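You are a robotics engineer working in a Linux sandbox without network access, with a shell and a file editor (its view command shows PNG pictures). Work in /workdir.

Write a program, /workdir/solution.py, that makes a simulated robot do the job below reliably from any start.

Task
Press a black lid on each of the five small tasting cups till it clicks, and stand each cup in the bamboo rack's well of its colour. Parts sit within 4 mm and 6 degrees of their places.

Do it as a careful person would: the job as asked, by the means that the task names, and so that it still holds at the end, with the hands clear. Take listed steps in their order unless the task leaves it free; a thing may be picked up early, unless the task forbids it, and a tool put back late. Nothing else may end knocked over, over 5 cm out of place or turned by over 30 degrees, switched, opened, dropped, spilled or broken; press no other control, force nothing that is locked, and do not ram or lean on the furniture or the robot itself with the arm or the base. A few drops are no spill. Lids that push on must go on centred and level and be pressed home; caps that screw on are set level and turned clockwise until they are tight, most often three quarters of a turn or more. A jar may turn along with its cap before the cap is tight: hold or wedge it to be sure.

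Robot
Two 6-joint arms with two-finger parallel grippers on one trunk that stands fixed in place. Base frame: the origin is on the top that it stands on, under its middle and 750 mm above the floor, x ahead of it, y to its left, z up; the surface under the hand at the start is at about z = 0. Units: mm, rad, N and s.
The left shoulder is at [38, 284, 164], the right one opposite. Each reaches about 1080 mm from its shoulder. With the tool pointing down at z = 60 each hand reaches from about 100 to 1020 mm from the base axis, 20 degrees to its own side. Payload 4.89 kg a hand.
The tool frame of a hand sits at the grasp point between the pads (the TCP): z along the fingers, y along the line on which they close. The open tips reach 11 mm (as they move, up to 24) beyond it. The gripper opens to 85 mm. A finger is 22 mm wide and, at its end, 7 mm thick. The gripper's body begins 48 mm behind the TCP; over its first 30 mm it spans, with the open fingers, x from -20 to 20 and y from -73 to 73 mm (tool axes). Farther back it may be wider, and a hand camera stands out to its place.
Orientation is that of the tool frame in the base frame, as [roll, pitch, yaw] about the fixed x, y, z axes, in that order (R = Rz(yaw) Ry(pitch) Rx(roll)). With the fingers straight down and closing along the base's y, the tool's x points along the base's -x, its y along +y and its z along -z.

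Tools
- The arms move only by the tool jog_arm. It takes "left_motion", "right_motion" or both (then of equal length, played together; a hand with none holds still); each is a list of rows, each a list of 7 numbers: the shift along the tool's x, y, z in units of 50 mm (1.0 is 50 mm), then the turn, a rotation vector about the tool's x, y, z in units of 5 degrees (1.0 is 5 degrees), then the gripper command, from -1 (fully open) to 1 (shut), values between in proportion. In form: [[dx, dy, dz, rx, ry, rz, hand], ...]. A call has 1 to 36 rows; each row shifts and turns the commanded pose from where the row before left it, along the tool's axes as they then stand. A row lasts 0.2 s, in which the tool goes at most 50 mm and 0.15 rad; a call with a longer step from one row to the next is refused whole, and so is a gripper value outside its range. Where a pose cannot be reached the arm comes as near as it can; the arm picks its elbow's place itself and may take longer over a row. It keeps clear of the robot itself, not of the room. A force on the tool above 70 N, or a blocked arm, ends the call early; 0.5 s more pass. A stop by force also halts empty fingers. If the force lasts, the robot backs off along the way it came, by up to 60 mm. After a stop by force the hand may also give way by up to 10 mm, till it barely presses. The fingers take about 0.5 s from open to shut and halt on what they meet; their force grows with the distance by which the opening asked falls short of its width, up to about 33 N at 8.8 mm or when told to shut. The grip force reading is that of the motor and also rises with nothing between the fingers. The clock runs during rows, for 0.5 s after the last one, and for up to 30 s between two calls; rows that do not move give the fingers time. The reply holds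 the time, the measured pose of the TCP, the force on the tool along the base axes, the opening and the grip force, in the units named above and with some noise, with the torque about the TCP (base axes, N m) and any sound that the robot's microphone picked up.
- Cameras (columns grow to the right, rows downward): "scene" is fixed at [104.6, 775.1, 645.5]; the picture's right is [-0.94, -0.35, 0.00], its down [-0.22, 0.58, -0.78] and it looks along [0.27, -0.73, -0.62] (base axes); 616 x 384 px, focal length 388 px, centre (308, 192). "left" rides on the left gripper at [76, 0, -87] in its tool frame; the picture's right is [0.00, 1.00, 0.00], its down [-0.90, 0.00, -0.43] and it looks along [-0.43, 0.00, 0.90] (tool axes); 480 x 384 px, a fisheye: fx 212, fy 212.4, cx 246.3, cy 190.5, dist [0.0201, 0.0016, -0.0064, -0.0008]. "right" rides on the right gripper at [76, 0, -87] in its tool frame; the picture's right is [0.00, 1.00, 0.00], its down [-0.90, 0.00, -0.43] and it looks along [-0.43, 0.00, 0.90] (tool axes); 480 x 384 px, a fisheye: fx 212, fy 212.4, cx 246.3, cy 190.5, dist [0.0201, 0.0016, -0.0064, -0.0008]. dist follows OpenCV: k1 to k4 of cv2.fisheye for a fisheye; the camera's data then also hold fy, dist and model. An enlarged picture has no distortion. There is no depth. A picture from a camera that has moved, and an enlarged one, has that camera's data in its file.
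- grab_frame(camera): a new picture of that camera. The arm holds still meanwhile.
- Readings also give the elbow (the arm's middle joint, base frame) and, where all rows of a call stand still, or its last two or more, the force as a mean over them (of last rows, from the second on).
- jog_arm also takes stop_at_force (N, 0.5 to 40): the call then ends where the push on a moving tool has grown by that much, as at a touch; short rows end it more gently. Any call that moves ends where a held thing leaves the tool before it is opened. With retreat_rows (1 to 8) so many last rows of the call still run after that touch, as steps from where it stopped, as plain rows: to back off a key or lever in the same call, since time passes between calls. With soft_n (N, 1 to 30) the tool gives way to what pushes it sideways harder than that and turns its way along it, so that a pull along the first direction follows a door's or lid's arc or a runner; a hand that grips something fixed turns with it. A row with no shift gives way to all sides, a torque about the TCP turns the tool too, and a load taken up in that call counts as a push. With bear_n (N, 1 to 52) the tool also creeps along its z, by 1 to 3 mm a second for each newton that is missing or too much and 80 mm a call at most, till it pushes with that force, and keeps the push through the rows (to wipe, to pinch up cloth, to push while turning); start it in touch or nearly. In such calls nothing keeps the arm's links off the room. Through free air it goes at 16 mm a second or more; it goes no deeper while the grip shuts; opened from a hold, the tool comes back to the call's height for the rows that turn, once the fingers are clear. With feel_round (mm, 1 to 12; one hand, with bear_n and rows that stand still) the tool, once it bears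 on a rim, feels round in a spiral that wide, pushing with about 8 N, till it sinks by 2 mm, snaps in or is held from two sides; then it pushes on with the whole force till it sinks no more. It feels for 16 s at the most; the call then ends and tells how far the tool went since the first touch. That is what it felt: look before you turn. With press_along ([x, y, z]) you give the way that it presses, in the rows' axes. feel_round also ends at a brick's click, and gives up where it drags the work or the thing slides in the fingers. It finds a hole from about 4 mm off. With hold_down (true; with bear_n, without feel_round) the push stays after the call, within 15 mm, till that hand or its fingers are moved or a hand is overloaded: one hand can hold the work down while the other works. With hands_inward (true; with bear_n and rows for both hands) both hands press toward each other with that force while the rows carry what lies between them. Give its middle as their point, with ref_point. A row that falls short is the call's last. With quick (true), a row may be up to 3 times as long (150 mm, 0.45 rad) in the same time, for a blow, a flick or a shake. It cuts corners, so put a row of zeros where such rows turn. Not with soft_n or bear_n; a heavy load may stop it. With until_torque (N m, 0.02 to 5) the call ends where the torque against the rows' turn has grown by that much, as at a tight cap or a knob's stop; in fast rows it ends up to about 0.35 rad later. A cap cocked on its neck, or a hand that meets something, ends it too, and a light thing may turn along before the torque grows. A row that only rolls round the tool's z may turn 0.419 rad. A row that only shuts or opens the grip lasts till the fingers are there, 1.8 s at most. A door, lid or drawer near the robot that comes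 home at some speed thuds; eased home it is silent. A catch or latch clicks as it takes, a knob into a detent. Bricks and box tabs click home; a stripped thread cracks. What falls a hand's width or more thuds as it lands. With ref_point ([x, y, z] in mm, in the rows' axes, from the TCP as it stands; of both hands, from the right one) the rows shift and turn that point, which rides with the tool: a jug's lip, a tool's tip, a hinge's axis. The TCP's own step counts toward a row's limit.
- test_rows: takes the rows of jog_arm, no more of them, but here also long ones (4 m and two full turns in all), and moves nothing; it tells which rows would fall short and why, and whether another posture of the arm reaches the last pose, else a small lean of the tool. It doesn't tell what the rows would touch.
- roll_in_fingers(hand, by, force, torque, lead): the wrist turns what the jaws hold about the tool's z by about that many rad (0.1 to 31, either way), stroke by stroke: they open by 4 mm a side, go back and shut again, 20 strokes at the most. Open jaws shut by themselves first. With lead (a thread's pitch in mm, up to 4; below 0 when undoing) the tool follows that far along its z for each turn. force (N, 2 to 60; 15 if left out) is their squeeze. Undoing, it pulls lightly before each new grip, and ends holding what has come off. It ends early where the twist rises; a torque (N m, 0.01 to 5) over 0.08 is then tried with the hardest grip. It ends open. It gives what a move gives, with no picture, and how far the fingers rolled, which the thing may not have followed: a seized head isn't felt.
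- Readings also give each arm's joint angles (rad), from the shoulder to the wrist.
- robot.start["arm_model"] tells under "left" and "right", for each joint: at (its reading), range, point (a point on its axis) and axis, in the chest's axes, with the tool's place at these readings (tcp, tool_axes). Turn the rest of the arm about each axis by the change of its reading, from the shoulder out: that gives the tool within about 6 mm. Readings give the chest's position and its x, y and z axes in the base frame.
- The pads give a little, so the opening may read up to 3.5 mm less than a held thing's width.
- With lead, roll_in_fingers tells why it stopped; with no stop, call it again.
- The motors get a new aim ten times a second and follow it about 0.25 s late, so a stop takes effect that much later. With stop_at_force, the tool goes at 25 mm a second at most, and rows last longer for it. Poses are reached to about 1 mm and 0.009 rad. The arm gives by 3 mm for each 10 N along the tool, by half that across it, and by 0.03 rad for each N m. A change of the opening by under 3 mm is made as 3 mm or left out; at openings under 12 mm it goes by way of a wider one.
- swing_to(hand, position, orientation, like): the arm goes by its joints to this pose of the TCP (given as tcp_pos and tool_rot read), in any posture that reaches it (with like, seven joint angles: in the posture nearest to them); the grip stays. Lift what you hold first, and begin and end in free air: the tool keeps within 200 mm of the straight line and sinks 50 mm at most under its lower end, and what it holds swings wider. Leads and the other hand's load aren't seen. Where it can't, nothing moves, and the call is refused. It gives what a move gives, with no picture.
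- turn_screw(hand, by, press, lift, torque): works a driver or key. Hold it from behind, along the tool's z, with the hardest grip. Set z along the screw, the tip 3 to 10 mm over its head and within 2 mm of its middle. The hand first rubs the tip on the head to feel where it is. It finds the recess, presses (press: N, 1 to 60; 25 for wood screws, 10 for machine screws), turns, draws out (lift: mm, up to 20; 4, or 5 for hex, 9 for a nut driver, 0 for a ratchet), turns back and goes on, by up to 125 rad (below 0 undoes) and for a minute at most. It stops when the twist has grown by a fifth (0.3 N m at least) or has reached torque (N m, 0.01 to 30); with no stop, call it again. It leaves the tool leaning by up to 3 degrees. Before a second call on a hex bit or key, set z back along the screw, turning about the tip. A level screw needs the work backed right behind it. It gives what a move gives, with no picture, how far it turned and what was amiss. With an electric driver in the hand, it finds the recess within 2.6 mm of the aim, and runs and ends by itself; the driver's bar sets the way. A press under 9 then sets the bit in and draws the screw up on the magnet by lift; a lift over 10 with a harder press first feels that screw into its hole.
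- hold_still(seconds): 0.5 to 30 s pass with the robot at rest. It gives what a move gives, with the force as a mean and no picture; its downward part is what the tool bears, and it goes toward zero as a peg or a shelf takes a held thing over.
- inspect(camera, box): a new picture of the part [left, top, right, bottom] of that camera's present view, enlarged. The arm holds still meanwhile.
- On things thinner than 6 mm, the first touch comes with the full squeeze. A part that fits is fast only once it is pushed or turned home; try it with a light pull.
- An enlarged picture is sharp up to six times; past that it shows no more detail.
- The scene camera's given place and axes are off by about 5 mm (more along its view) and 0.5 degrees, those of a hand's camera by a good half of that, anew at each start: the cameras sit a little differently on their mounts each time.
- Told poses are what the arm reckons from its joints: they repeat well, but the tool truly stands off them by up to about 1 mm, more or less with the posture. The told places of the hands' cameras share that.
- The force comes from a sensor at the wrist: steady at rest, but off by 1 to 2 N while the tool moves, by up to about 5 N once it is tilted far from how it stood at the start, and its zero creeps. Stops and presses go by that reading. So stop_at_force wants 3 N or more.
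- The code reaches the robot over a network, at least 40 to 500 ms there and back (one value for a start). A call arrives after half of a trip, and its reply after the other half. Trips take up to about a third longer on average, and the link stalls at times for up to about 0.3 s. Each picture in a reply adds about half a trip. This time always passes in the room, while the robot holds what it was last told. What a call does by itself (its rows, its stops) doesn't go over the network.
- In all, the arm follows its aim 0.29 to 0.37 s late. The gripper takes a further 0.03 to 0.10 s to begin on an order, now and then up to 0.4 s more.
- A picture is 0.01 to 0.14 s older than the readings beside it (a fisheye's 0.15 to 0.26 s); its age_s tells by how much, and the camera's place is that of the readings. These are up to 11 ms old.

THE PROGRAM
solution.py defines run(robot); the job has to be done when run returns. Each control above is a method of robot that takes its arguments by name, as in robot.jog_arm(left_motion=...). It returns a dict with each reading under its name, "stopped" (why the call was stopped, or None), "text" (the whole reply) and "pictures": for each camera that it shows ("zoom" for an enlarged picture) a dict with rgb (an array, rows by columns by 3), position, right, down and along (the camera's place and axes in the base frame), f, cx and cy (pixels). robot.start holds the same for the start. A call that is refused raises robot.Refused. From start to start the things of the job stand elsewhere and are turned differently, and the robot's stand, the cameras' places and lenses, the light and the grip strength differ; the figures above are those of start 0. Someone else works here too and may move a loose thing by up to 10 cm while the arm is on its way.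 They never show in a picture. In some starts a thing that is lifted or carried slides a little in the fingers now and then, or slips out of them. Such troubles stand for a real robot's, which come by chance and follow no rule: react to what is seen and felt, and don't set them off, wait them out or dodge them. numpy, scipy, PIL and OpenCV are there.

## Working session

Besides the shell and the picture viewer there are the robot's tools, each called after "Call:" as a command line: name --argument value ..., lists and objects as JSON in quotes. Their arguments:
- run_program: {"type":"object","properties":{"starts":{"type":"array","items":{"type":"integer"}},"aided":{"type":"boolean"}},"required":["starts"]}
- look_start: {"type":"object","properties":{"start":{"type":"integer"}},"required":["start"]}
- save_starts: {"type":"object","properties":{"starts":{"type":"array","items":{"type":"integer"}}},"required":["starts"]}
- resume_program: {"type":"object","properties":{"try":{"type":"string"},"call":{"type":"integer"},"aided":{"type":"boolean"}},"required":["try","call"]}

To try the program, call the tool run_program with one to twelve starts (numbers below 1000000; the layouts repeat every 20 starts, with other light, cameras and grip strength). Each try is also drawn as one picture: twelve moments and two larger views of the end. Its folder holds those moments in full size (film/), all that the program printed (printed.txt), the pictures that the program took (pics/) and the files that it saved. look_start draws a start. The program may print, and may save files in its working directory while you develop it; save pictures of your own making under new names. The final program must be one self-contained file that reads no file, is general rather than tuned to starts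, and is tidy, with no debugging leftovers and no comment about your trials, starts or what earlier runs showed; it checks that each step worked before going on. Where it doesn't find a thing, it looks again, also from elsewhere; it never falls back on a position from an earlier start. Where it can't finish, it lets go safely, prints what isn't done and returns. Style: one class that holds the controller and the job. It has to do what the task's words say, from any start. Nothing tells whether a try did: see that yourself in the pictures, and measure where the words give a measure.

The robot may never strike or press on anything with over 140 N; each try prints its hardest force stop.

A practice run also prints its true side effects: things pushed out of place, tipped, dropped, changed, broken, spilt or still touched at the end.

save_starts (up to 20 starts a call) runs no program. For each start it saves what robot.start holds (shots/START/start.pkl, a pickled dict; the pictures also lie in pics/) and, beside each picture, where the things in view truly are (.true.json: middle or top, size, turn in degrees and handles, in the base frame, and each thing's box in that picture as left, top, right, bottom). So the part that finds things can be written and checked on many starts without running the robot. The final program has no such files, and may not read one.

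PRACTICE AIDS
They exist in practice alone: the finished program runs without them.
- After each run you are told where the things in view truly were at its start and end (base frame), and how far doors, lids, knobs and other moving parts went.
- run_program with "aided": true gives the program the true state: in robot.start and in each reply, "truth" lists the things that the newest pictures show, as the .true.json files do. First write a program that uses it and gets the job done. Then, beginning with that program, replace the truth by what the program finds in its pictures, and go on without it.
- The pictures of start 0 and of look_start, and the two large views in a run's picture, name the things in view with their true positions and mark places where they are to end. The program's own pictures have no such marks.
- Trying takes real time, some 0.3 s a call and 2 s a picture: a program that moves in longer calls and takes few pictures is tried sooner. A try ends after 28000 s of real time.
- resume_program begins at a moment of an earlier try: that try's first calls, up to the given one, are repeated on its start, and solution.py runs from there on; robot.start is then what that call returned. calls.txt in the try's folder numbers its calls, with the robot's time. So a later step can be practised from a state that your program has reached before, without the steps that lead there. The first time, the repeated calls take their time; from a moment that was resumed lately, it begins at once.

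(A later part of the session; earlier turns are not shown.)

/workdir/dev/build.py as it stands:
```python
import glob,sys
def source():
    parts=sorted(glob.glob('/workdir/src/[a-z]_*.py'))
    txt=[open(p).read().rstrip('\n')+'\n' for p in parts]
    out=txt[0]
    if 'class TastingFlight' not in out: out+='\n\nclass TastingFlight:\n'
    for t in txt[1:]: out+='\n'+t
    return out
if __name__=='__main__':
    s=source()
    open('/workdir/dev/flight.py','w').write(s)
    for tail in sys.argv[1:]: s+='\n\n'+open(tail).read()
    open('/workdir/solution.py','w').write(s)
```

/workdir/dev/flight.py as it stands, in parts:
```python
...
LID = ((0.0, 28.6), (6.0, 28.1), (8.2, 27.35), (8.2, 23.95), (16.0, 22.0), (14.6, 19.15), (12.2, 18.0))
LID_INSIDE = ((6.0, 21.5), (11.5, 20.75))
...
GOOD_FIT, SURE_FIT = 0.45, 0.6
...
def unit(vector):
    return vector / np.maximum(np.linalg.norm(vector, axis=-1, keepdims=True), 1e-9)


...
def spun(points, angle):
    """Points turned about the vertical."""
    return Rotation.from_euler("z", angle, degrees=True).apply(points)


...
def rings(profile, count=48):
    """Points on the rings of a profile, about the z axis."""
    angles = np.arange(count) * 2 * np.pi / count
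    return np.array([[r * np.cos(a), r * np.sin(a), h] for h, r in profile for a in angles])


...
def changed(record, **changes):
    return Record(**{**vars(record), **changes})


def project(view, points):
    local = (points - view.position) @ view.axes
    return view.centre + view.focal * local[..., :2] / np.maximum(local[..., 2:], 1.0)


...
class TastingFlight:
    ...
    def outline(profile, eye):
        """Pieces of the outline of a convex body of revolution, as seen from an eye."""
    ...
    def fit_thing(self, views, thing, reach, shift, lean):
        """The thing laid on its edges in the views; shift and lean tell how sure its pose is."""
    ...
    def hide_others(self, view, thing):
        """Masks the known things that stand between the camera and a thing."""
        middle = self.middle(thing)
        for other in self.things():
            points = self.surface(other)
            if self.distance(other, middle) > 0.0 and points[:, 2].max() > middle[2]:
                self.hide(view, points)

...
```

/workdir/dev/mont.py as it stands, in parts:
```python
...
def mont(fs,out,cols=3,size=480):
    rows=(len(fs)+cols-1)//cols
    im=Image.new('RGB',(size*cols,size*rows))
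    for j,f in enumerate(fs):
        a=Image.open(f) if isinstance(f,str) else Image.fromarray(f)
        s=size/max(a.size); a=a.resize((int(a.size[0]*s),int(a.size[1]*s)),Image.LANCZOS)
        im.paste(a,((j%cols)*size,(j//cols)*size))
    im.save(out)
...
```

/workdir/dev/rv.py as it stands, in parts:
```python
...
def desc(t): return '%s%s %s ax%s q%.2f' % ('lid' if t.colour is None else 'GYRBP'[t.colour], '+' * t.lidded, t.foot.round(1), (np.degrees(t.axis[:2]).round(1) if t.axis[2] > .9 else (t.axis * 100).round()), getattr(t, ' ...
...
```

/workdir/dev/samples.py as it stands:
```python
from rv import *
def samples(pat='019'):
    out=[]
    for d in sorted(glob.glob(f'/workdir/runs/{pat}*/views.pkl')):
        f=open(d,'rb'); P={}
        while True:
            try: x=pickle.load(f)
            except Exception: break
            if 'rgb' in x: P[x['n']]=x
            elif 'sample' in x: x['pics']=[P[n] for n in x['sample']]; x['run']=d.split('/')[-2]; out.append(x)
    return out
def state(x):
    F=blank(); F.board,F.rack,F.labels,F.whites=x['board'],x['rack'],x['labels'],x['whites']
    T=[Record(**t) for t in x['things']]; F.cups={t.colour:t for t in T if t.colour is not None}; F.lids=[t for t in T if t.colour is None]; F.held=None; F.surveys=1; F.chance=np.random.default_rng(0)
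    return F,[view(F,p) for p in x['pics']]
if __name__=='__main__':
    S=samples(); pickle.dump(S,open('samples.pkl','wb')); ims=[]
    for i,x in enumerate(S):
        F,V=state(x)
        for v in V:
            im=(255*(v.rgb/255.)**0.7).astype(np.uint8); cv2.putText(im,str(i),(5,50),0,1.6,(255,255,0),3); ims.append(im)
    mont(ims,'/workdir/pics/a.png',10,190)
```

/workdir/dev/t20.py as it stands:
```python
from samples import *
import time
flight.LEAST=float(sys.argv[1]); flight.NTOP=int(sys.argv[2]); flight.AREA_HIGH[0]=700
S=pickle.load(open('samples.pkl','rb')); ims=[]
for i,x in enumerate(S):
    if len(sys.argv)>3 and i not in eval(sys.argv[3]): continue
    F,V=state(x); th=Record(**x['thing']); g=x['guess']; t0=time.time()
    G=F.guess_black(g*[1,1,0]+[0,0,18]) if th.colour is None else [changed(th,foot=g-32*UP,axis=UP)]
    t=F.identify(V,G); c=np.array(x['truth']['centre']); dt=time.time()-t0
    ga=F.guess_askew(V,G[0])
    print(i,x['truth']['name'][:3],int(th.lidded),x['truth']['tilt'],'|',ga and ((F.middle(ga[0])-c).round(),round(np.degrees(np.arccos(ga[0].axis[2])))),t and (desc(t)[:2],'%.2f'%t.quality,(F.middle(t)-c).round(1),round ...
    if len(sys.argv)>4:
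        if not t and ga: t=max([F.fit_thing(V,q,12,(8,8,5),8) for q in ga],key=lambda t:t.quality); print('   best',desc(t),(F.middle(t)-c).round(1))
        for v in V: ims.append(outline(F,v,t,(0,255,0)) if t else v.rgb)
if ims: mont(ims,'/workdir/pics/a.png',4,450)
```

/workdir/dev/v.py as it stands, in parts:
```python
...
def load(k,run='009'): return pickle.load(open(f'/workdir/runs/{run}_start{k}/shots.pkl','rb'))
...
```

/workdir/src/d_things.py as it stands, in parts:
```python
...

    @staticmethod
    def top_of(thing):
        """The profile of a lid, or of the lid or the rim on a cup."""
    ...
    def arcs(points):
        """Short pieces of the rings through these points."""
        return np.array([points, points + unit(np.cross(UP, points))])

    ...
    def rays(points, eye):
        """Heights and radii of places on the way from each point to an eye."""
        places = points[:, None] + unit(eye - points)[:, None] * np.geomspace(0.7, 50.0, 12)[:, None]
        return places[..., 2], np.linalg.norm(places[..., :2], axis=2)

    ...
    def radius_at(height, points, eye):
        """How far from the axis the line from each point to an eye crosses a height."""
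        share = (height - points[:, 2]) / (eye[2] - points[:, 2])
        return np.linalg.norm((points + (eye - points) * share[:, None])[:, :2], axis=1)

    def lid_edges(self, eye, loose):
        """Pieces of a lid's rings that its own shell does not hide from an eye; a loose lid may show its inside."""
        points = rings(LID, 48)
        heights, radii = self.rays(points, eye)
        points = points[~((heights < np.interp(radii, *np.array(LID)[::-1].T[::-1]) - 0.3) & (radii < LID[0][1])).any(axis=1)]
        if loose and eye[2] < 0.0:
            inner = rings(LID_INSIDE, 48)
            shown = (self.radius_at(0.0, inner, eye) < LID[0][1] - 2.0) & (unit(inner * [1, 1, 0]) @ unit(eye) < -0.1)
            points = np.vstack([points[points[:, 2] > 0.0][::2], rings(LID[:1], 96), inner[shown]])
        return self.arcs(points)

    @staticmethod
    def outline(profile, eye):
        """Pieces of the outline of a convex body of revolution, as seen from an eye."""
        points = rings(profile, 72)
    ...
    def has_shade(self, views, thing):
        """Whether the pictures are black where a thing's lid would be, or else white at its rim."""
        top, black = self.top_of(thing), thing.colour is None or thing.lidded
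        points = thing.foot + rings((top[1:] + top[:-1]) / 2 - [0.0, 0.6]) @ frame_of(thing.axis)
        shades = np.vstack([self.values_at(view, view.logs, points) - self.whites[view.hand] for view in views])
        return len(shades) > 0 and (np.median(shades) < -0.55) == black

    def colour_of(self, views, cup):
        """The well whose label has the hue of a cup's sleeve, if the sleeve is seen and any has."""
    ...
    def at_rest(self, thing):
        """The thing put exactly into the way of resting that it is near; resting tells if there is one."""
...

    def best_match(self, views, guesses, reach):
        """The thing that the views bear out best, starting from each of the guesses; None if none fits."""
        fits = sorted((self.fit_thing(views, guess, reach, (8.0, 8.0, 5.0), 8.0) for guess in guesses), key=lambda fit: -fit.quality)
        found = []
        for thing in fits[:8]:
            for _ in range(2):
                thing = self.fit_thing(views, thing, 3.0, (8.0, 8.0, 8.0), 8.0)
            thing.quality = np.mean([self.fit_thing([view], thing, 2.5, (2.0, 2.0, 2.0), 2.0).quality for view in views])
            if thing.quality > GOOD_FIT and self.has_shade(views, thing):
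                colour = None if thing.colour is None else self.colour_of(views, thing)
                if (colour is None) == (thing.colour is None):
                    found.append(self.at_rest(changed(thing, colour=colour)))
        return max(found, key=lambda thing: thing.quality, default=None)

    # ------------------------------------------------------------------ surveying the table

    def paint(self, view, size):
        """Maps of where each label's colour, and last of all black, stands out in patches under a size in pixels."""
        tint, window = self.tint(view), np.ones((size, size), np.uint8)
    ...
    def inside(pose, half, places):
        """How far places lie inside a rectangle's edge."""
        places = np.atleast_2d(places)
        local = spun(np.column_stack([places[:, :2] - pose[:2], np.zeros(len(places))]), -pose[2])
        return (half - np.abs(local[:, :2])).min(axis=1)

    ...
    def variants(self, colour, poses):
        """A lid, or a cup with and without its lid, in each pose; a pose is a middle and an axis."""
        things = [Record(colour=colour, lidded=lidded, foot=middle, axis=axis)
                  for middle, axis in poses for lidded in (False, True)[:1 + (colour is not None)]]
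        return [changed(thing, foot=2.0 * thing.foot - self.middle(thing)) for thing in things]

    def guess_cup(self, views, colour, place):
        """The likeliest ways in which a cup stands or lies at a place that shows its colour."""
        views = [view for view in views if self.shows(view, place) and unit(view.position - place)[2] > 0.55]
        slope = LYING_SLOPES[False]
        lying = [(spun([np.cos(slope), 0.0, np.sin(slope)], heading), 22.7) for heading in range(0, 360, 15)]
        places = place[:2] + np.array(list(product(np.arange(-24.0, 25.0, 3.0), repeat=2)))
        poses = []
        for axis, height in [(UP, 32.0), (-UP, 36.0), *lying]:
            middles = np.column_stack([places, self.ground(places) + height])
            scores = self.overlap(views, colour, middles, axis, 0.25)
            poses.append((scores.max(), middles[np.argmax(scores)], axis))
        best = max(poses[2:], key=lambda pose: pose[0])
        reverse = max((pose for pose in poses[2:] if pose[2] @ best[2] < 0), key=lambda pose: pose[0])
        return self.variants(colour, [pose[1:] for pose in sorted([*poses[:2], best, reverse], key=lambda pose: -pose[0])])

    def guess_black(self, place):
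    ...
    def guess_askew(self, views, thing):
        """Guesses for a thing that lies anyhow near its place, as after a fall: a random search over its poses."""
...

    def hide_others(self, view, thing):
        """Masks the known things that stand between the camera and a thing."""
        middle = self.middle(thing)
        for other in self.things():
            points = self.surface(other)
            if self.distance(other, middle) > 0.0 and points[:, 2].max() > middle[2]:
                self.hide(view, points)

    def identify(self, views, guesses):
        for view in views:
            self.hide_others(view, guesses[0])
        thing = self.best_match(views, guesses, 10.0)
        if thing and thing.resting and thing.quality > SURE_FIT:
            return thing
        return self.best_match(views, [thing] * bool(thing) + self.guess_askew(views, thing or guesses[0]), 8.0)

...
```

View /workdir/pics/a.png

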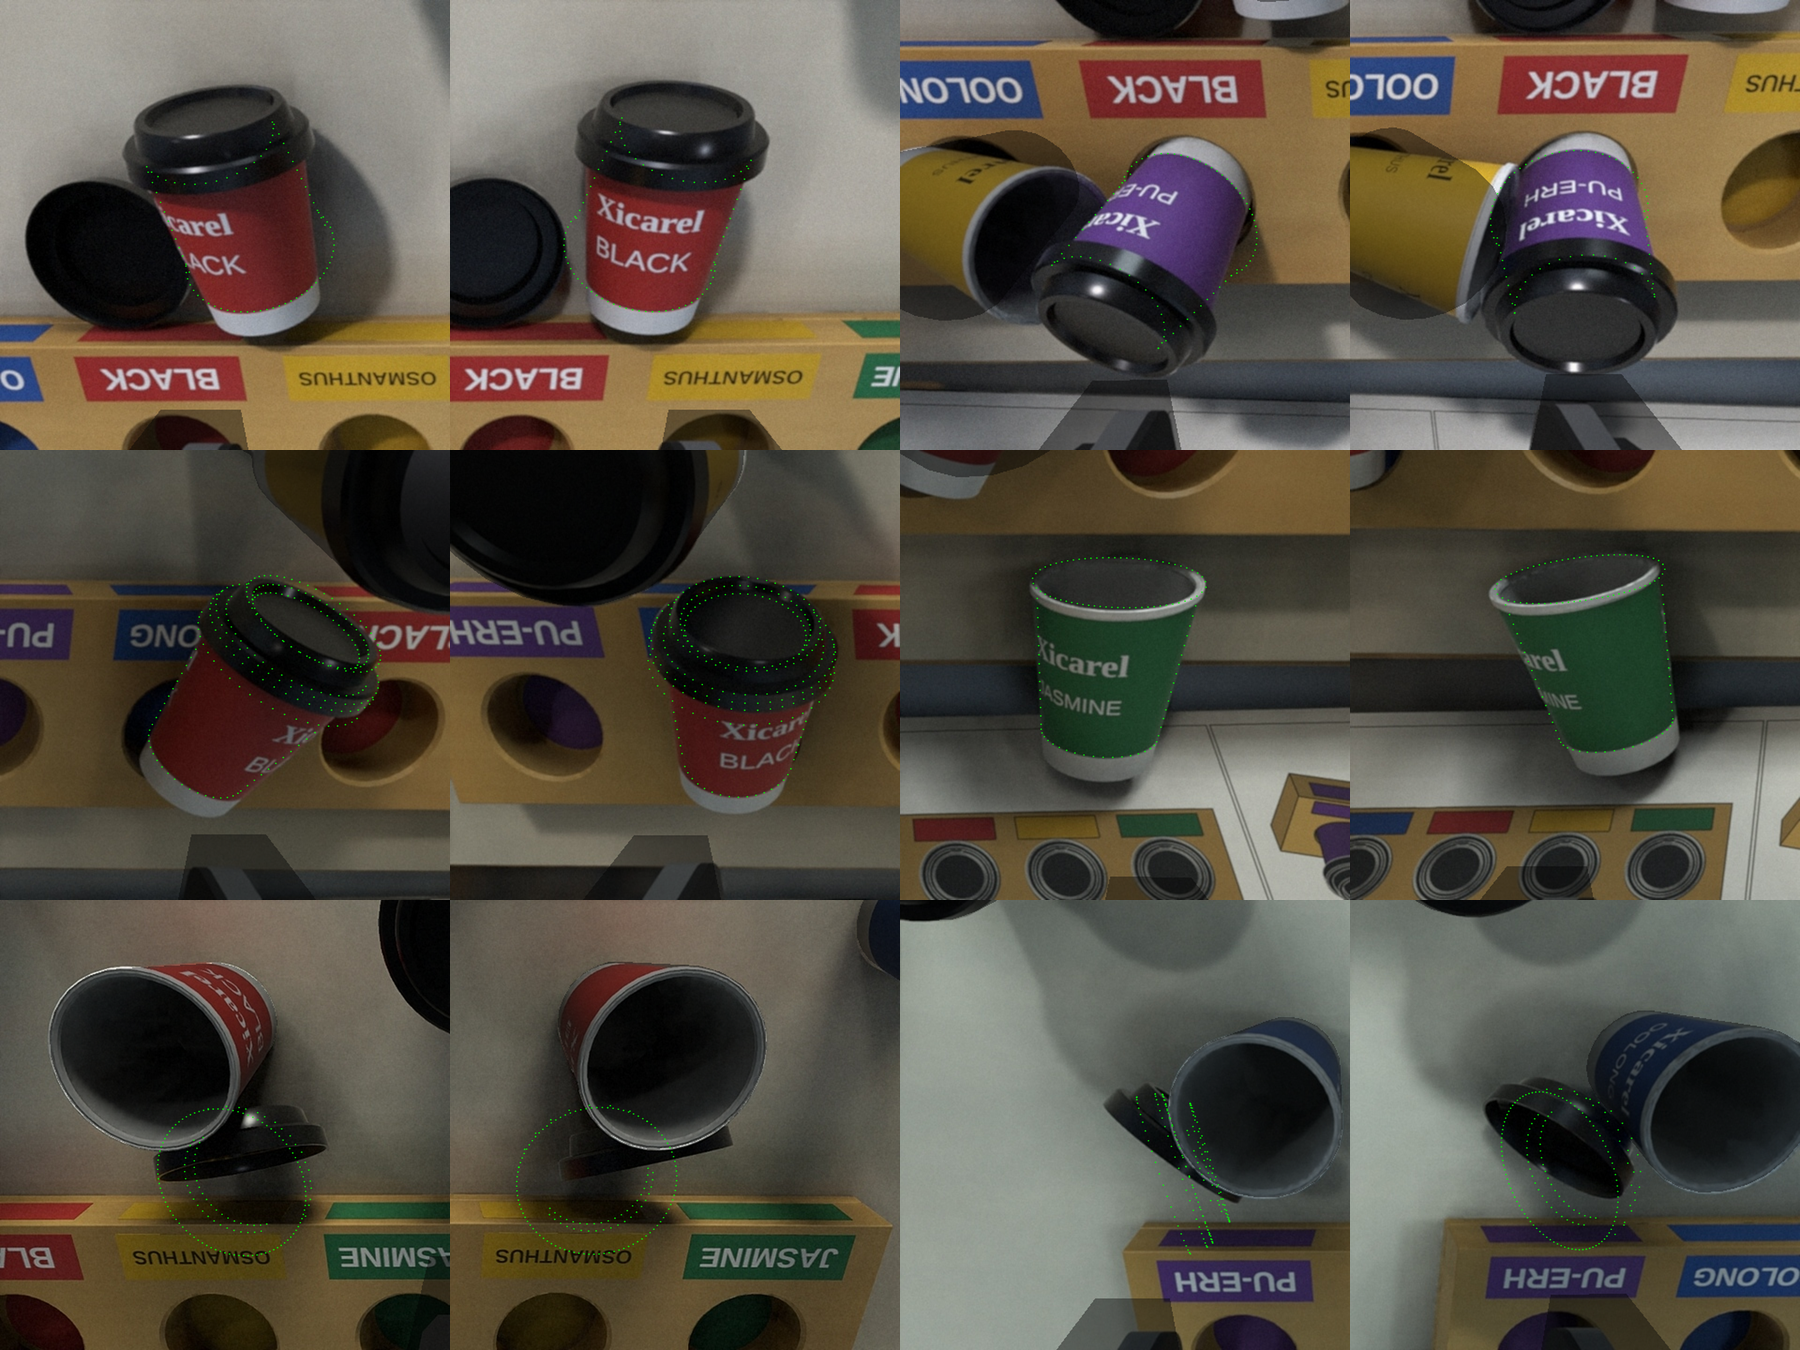

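```bash
cd /workdir; python3 - <<'E'
p='src/d_things.py'; s=open(p).read()
a=s.index('        poses = []\n        for index in np.argsort(-scores):'); b=s.index('    def hide_others')
s=s[:a]+'''        poses = []
        for index in np.argsort(-scores):
            if scores[index] > 0.6 * scores.max() and all(axes[index] @ axis < 0.98 for _, axis in poses):
                poses.append((middles[index], axes[index]))
        nearby = [(middle + self.chance.normal(0.0, 1.5, 3), unit(axis + self.chance.normal(0.0, 0.1, 3)))
                  for middle, axis in poses[:2] * NTOP]
        return self.variants(thing.colour, poses[:12] + nearby)

'''+s[b:]
s=s.replace('self.guess_askew(views, thing or guesses[0]), 8.0)','self.guess_askew(views, thing or guesses[0]), REACH)')
open(p,'w').write(s)
E
python3 dev/build.py; cd dev; sed -i 's/flight.AREA_HIGH\[0\]=700/flight.AREA_HIGH[0]=700; flight.REACH=float(os.environ.get("R",8))/; s/^import time/import time,os/' t20.py
(R=8 timeout 560 python3 t20.py 0.45 10 '[4,7,11,12,14,20,22,25,13,27,28]' > /tmp/a.txt &  R=3 timeout 560 python3 t20.py 0.45 10 '[4,7,11,12,14,20,22,25,13,27,28]' > /tmp/b.txt; wait); cat /tmp/a.txt; echo; cat /tmp/b.txt
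```

```text
4 red 1 80 | (array([-2., -2.,  4.]), 70) ('R+', '0.46', array([-0.8, -0.7, -0.2]), 80, True) 8.6s
7 pur 1 30 | (array([-2., -1., -1.]), 31) ('P+', '0.57', array([ 0.3, -0.7,  0.1]), 30, False) 8.5s
11 red 1 75 | (array([-0., -1., -5.]), 68) None 7.9s
12 gre 0 83 | (array([-7., -0., -3.]), 98) ('G ', '0.64', array([-1.3,  0.8,  1.3]), 83, True) 7.2s
13 pur 0 83 | (array([-3., -1.,  3.]), 86) ('P ', '0.67', array([-1.5,  0.7,  0.3]), 83, True) 7.3s
14 sma 0 114 | (array([11., -5., -3.]), 11) None 5.1s
20 gre 1 80 | (array([ 1., -1.,  2.]), 82) ('G+', '0.74', array([-0. , -1.2, -0.2]), 80, True) 6.2s
22 sma 0 111 | (array([ 2.,  1., 29.]), 48) None 5.3s
25 red 0 84 | (array([ 4., -1.,  0.]), 96) ('R ', '0.69', array([0. , 0.4, 0.3]), 83, True) 6.4s
27 yel 1 140 | (array([-3., -0.,  0.]), 130) ('Y ', '0.62', array([ 3.4, -1.1,  3.5]), 139, False) 6.5s
28 pur 1 140 | (array([-1.,  2., -3.]), 135) ('P+', '0.63', array([ 1.5,  0. , -1.3]), 143, False) 5.6s

4 red 1 80 | (array([-2., -2.,  4.]), 70) None 7.9s
7 pur 1 30 | (array([-2., -1., -1.]), 31) ('P+', '0.57', array([ 0.3, -0.3, -0. ]), 30, False) 7.8s
11 red 1 75 | (array([-0., -1., -5.]), 68) ('R+', '0.49', array([-1.7,  0.2,  0.1]), 71, False) 7.5s
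12 gre 0 83 | (array([-7., -0., -3.]), 98) ('G ', '0.61', array([-1.3,  0.9,  1.3]), 83, True) 7.1s
13 pur 0 83 | (array([-3., -1.,  3.]), 86) ('P ', '0.67', array([-1.8, -0.1,  0.3]), 83, True) 6.4s
14 sma 0 114 | (array([11., -5., -3.]), 11) None 4.5s
20 gre 1 80 | (array([ 1., -1.,  2.]), 82) None 5.9s
22 sma 0 111 | (array([ 2.,  1., 29.]), 48) None 4.1s
25 red 0 84 | (array([ 4., -1.,  0.]), 96) ('R ', '0.69', array([ 0.8, -0.1,  0.3]), 83, True) 6.3s
27 yel 1 140 | (array([-3., -0.,  0.]), 130) ('Y ', '0.61', array([ 3.4, -1.1,  3.5]), 139, False) 5.8s
28 pur 1 140 | (array([-1.,  2., -3.]), 135) ('P+', '0.65', array([ 1.5, -0. , -1.1]), 143, False) 5.7s
```

```bash
cd /workdir/dev; cat > t21.py <<'E'
from samples import *
import os
flight.LEAST=.45; flight.NTOP=10; flight.REACH=6
S=pickle.load(open('samples.pkl','rb')); ims=[]
fn='best21.pkl'; B=pickle.load(open(fn,'rb')) if os.path.exists(fn) else {}
for i in eval(sys.argv[1]):
    x=S[i]; F,V=state(x); th=Record(**x['thing']); c=np.array(x['truth']['centre'],float); tl=np.radians(x['truth']['tilt'])
    if i not in B:
        G=[changed(th,foot=c-(7.5 if th.colour is None else 32)*a,axis=a) for a in [spun([np.sin(tl),0,np.cos(tl)],h) for h in range(0,360,5)]]
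        for v in V: F.hide_others(v,G[0])
        B[i]=vars(max([F.fit_thing(V,g,2,(1,1,1.),2) for g in G],key=lambda t:t.quality))
    t=Record(**B[i])
    for v in V: F.hide_others(v,t)
    t=F.fit_thing(V,t,2,(2,2,2.),3)
    print(i,desc(t),(F.middle(t)-c).round(1),[round(F.fit_thing([v],t,2.5,(2,2,2.),2.).quality,2) for v in V])
    for v in V[:int(sys.argv[2])]:
        im=cv2.resize(v.rgb,None,fx=3,fy=3,interpolation=cv2.INTER_CUBIC); im=(255*(im/255.)**0.55).astype(np.uint8)
        im=outline(F,v,t,(0,255,0),im,3); p=(3*project(v,F.middle(t)+t.axis*8*t.lidded)).astype(int); h=330; p=np.clip(p,h,np.array(im.shape[1::-1])-h)
        ims.append(np.ascontiguousarray(im[p[1]-h:p[1]+h,p[0]-h:p[0]+h]))
pickle.dump(B,open(fn,'wb'))
mont(ims,'/workdir/pics/a.png',3,600)
E
python3 t21.py '[4,11,20,7,27,14]' 1
```

```text
4 R+ [401.6  64.9  29. ] ax[-98.  -5.  19.] q0.45 [-0.8 -0.6 -1. ] [np.float32(0.51), np.float32(0.47)]
11 R+ [ 479.  -101.8   49.1] ax[-92.  29.  27.] q0.43 [-0.4  0.5 -1.2] [np.float32(0.52), np.float32(0.55)]
20 G+ [ 356.3 -141.7   29.6] ax[-91.  38.  18.] q0.55 [ 0.3 -1.4 -0.6] [np.float32(0.87), np.float32(0.57)]
7 P+ [462.2  27.3  28.3] ax[ 44. -24.  87.] q0.53 [ 0.3 -0.3  0. ] [np.float32(0.53), np.float32(0.59)]
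27 Y+ [590.2  32.9  76.1] ax[-60.   1. -80.] q0.55 [-0.1 -0.9 -0.5] [np.float32(0.62), np.float32(0.58)]
14 lid [390.8  72.9  39.1] ax[-89. -21. -40.] q0.56 [ 0.1  0.3 -1.9] [np.float32(0.71), np.float32(0.53)]
```

View /workdir/pics/a.png

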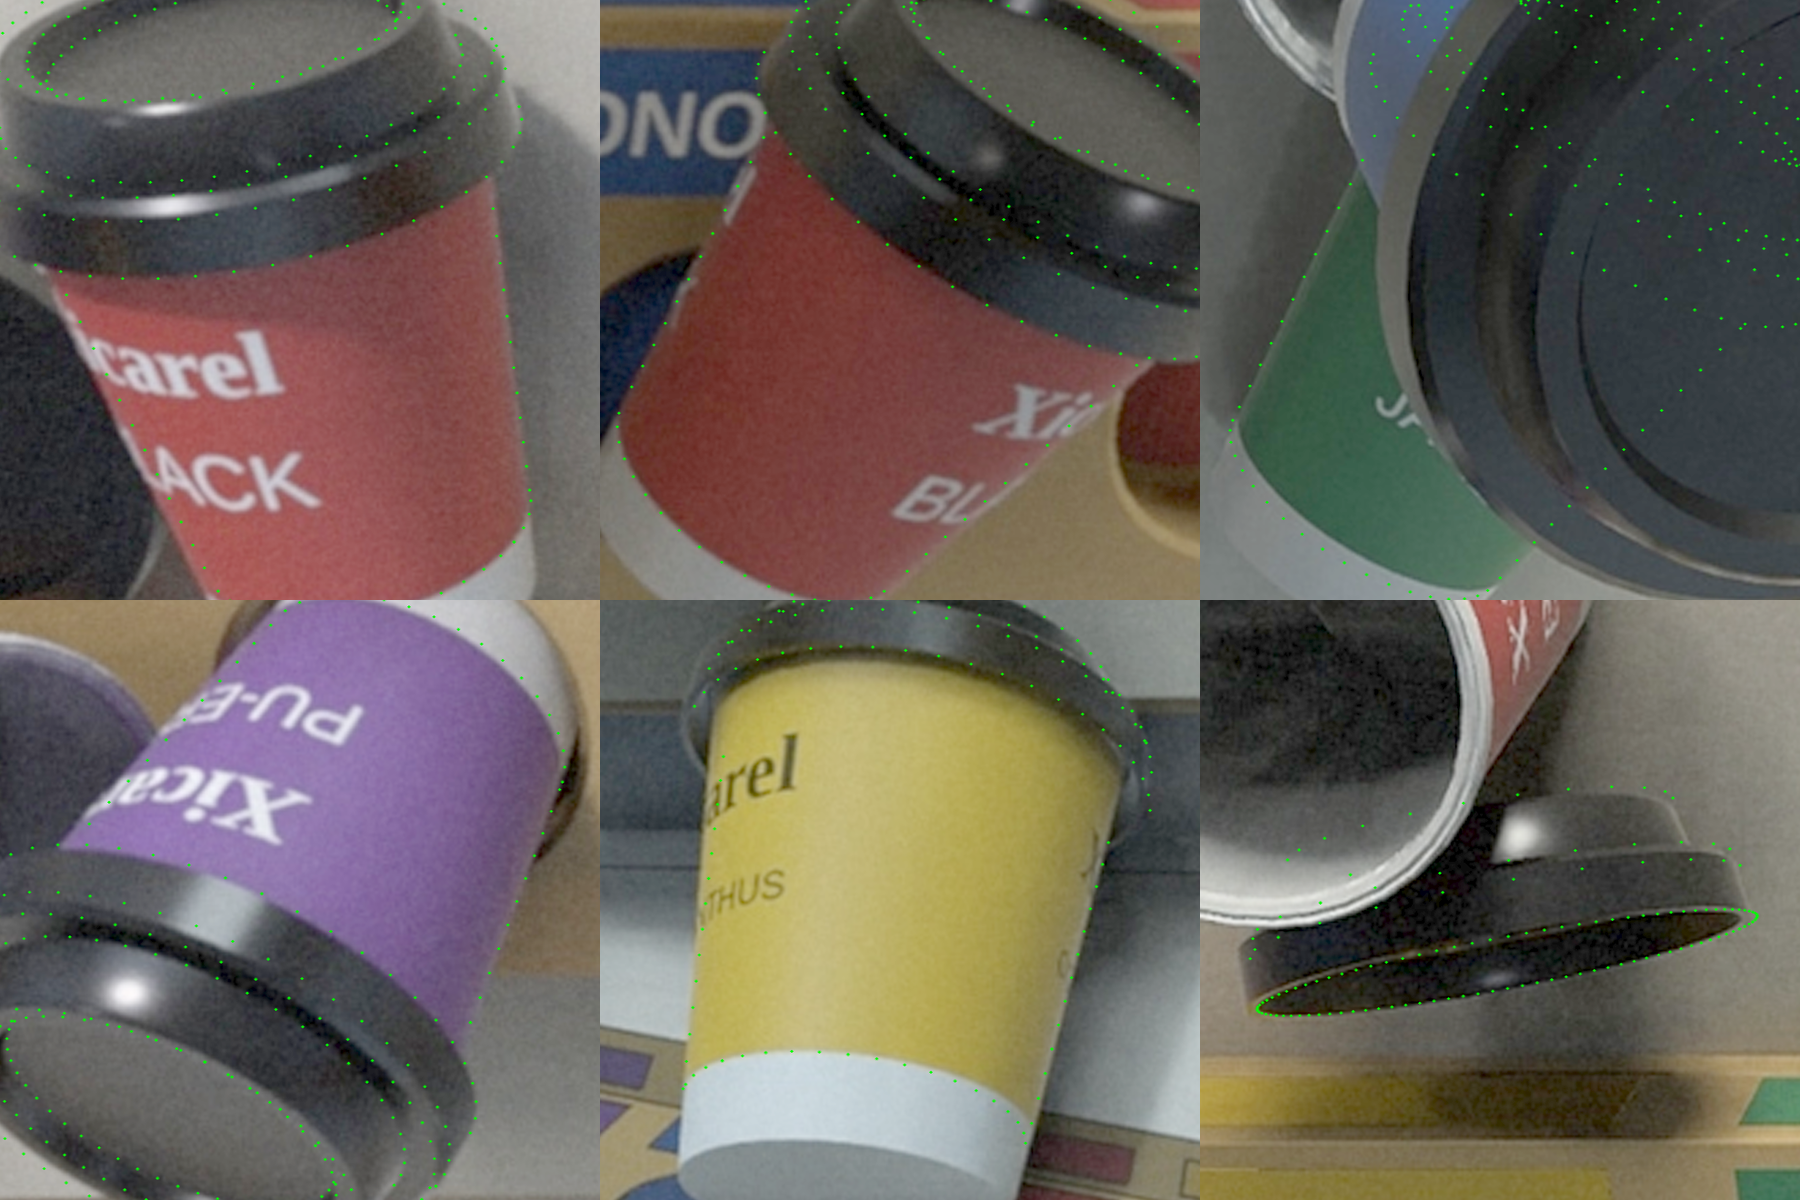

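```bash
cd /workdir; python3 - <<'E'
p='src/d_things.py'; s=open(p).read()
a=s.index('    def lid_edges'); b=s.index('    @staticmethod\n    def outline')
s=s[:a]+'''    def lid_edges(self, eye, loose):
        """Pieces of a lid's rings that its own shell does not hide from an eye; a loose lid may show its inside.

        From the side, the upper rings are black on black, so fewer pieces of them are taken."""
        points = rings(LID, 48) if unit(eye)[2] > 0.7 else np.vstack([rings(LID[:1], 96), rings(LID[1:], 14)])
        heights, radii = self.rays(points, eye)
        points = points[~((heights < np.interp(radii, *np.array(LID)[::-1].T[::-1]) - 0.3) & (radii < LID[0][1])).any(axis=1)]
        if loose and eye[2] < 0.0:
            inner = rings(LID_INSIDE, 48)
            shown = (self.radius_at(0.0, inner, eye) < LID[0][1] - 2.0) & (unit(inner * [1, 1, 0]) @ unit(eye) < -0.1)
            points = np.vstack([points[points[:, 2] > 0.0], rings(LID[:1], 96), inner[shown]])
        return self.arcs(points)

'''+s[b:]
a=s.index('    def best_match'); b=s.index('    # ------------------------------------------------------------------ surveying')
s=s[:a]+'''    def best_match(self, views, guesses, reach):
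        """The thing that the views bear out best, starting from each of the guesses; None if none fits."""
        def merit(thing):
            return thing.quality + 0.1 * (thing.lidded and thing.colour in self.clicked)

        fits = [self.fit_thing(views, guess, reach, (8.0, 8.0, 5.0), 8.0) for guess in guesses]
        found = []
        for thing in sorted(fits, key=merit)[-8:]:
            for _ in range(2):
                thing = self.fit_thing(views, thing, 3.0, (8.0, 8.0, 8.0), 8.0)
            thing.quality = np.mean([self.fit_thing([view], thing, 2.5, (2.0, 2.0, 2.0), 2.0).quality for view in views])
            if thing.quality > GOOD_FIT and self.has_shade(views, thing):
                colour = None if thing.colour is None else self.colour_of(views, thing)
                if (colour is None) == (thing.colour is None):
                    found.append(self.at_rest(changed(thing, colour=colour)))
        return max(found, key=merit, default=None)

'''+s[b:]
open(p,'w').write(s)
E
python3 dev/build.py; cd dev; sed -i 's/F.held=None; F.surveys=1;/F.held=None; F.surveys=1; F.clicked={x["thing"]["colour"]} if x["thing"]["lidded"] else set();/' samples.py; python3 t21.py '[4,11,20,7,27,14]' 1
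(R=8 timeout 560 python3 t20.py 0.45 8 'range(15)' > /tmp/a.txt &  R=8 timeout 560 python3 t20.py 0.45 8 'range(15,29)' > /tmp/b.txt; wait); cat /tmp/a.txt /tmp/b.txt
```

```text
4 R+ [401.5  64.8  29.2] ax[-98.  -5.  19.] q0.56 [-0.9 -0.6 -0.9] [np.float32(0.56), np.float32(0.7)]
11 R+ [ 478.7 -101.9   48.8] ax[-92.  29.  27.] q0.55 [-0.8  0.3 -1.7] [np.float32(0.57), np.float32(0.71)]
20 G+ [ 356.4 -141.7   29.6] ax[-91.  38.  18.] q0.70 [ 0.4 -1.5 -0.7] [np.float32(0.9), np.float32(0.77)]
7 P+ [462.   27.1  28.7] ax[ 44. -24.  86.] q0.66 [ 0.2 -0.5  0.4] [np.float32(0.62), np.float32(0.69)]
27 Y+ [590.2  33.   76. ] ax[-60.   0. -80.] q0.59 [-0.  -0.9 -0.6] [np.float32(0.65), np.float32(0.56)]
14 lid [391.   72.5  38.7] ax[-89. -21. -39.] q0.66 [ 0.3 -0.1 -2.3] [np.float32(0.69), np.float32(0.8)]
0 sma 0 180 | (array([-2.,  2., 21.]), 18) ('li', '0.77', array([ 0.7, -0.1,  0.5]), 180, True) 0.9s
1 sma 0 180 | (array([-2.,  1.,  2.]), 149) ('li', '0.81', array([-0.1,  1. ,  0.5]), 180, True) 0.9s
2 sma 0 142 | (array([-0., -2., -0.]), 151) ('li', '0.84', array([ 0.5, -0.1, -0.1]), 141, False) 5.3s
3 gre 0 87 | (array([-2., -1.,  2.]), 91) ('G ', '0.76', array([-0.2,  0.6, -0.2]), 91, False) 7.8s
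4 red 1 80 | (array([-2., -2.,  4.]), 70) ('R+', '0.65', array([-0.9, -0.7, -0.2]), 80, True) 7.2s
5 yel 0 52 | (array([-1.,  2.,  2.]), 53) ('Y ', '0.78', array([ 0.2,  1.4, -1. ]), 50, False) 6.8s
6 pur 1 0 | (array([-12.,  -2.,   9.]), 13) ('P+', '0.63', array([-0.3, -0.1,  0. ]), 0, True) 0.2s
7 pur 1 30 | (array([-2., -1., -1.]), 31) ('P+', '0.65', array([ 0.2, -0.4,  0.3]), 30, False) 6.9s
8 sma 0 174 | (array([-3.,  2.,  5.]), 168) ('li', '0.64', array([-1. ,  1. , -1.5]), 180, True) 0.8s
9 sma 0 180 | (array([-1.,  0.,  3.]), 161) ('li', '0.98', array([-0.4, -0.1,  0.5]), 180, True) 0.8s
10 yel 1 0 | (array([ 0.,  1., -5.]), 2) ('Y+', '0.58', array([-0.5,  0.4, -0.4]), 1, False) 4.3s
11 red 1 75 | (array([-0., -1., -5.]), 68) ('R+', '0.48', array([-3.1, -0.4,  1.9]), 72, False) 7.2s
12 gre 0 83 | (array([-7., -0., -3.]), 98) ('G ', '0.64', array([-1.3,  0.8,  1.3]), 83, True) 6.9s
13 pur 0 83 | (array([-3., -1.,  3.]), 86) ('P ', '0.67', array([-1.5,  0.7,  0.3]), 83, True) 7.0s
14 sma 0 114 | (array([11., -5., -3.]), 11) None 5.3s
15 sma 0 0 | (array([-1.,  0., -4.]), 167) ('li', '0.81', array([-0.4, -1.1, -0.5]), 0, True) 1.0s
16 sma 0 180 | (array([-2., -1.,  5.]), 165) ('li', '0.83', array([ 0.3, -0.7,  0.5]), 180, True) 0.8s
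17 blu 1 0 | (array([11.,  5.,  2.]), 148) ('B+', '0.71', array([-0.1,  0.5, -0.3]), 1, False) 7.6s
18 yel 0 84 | (array([-0., -1.,  3.]), 83) ('Y ', '0.73', array([-3.5, -0.6,  0.3]), 83, True) 6.4s
19 red 0 56 | (array([ 0., -1.,  2.]), 57) ('R ', '0.74', array([-0.2, -1. , -0.4]), 54, False) 7.2s
20 gre 1 80 | (array([ 1., -1.,  2.]), 82) ('G+', '0.88', array([-1.5, -0.6, -0.2]), 80, True) 6.5s
21 sma 0 180 | (array([-2., -0.,  5.]), 168) ('li', '0.95', array([-0. , -0.6,  0.5]), 180, True) 0.7s
22 sma 0 111 | (array([ 2.,  1., 29.]), 48) None 5.7s
23 sma 0 174 | (array([-0.,  0.,  7.]), 171) ('li', '0.72', array([ 1.3,  0.7, -1.5]), 180, True) 0.9s
24 gre 0 47 | (array([-2.,  0.,  0.]), 56) ('G ', '0.66', array([0.7, 0.8, 0.7]), 50, False) 6.4s
25 red 0 84 | (array([ 4., -1.,  0.]), 96) ('R ', '0.69', array([0. , 0.4, 0.3]), 83, True) 6.5s
26 blu 0 83 | (array([ 1., -1.,  3.]), 91) ('B ', '0.69', array([ 1. , -0.8, -1.7]), 89, False) 7.0s
27 yel 1 140 | (array([-3., -1., -1.]), 129) ('Y+', '0.66', array([-0.3, -0.8, -0.2]), 143, False) 6.4s
28 pur 1 140 | (array([-1.,  2., -3.]), 135) ('P+', '0.77', array([ 1.4,  0. , -1.5]), 142, False) 5.9s
```

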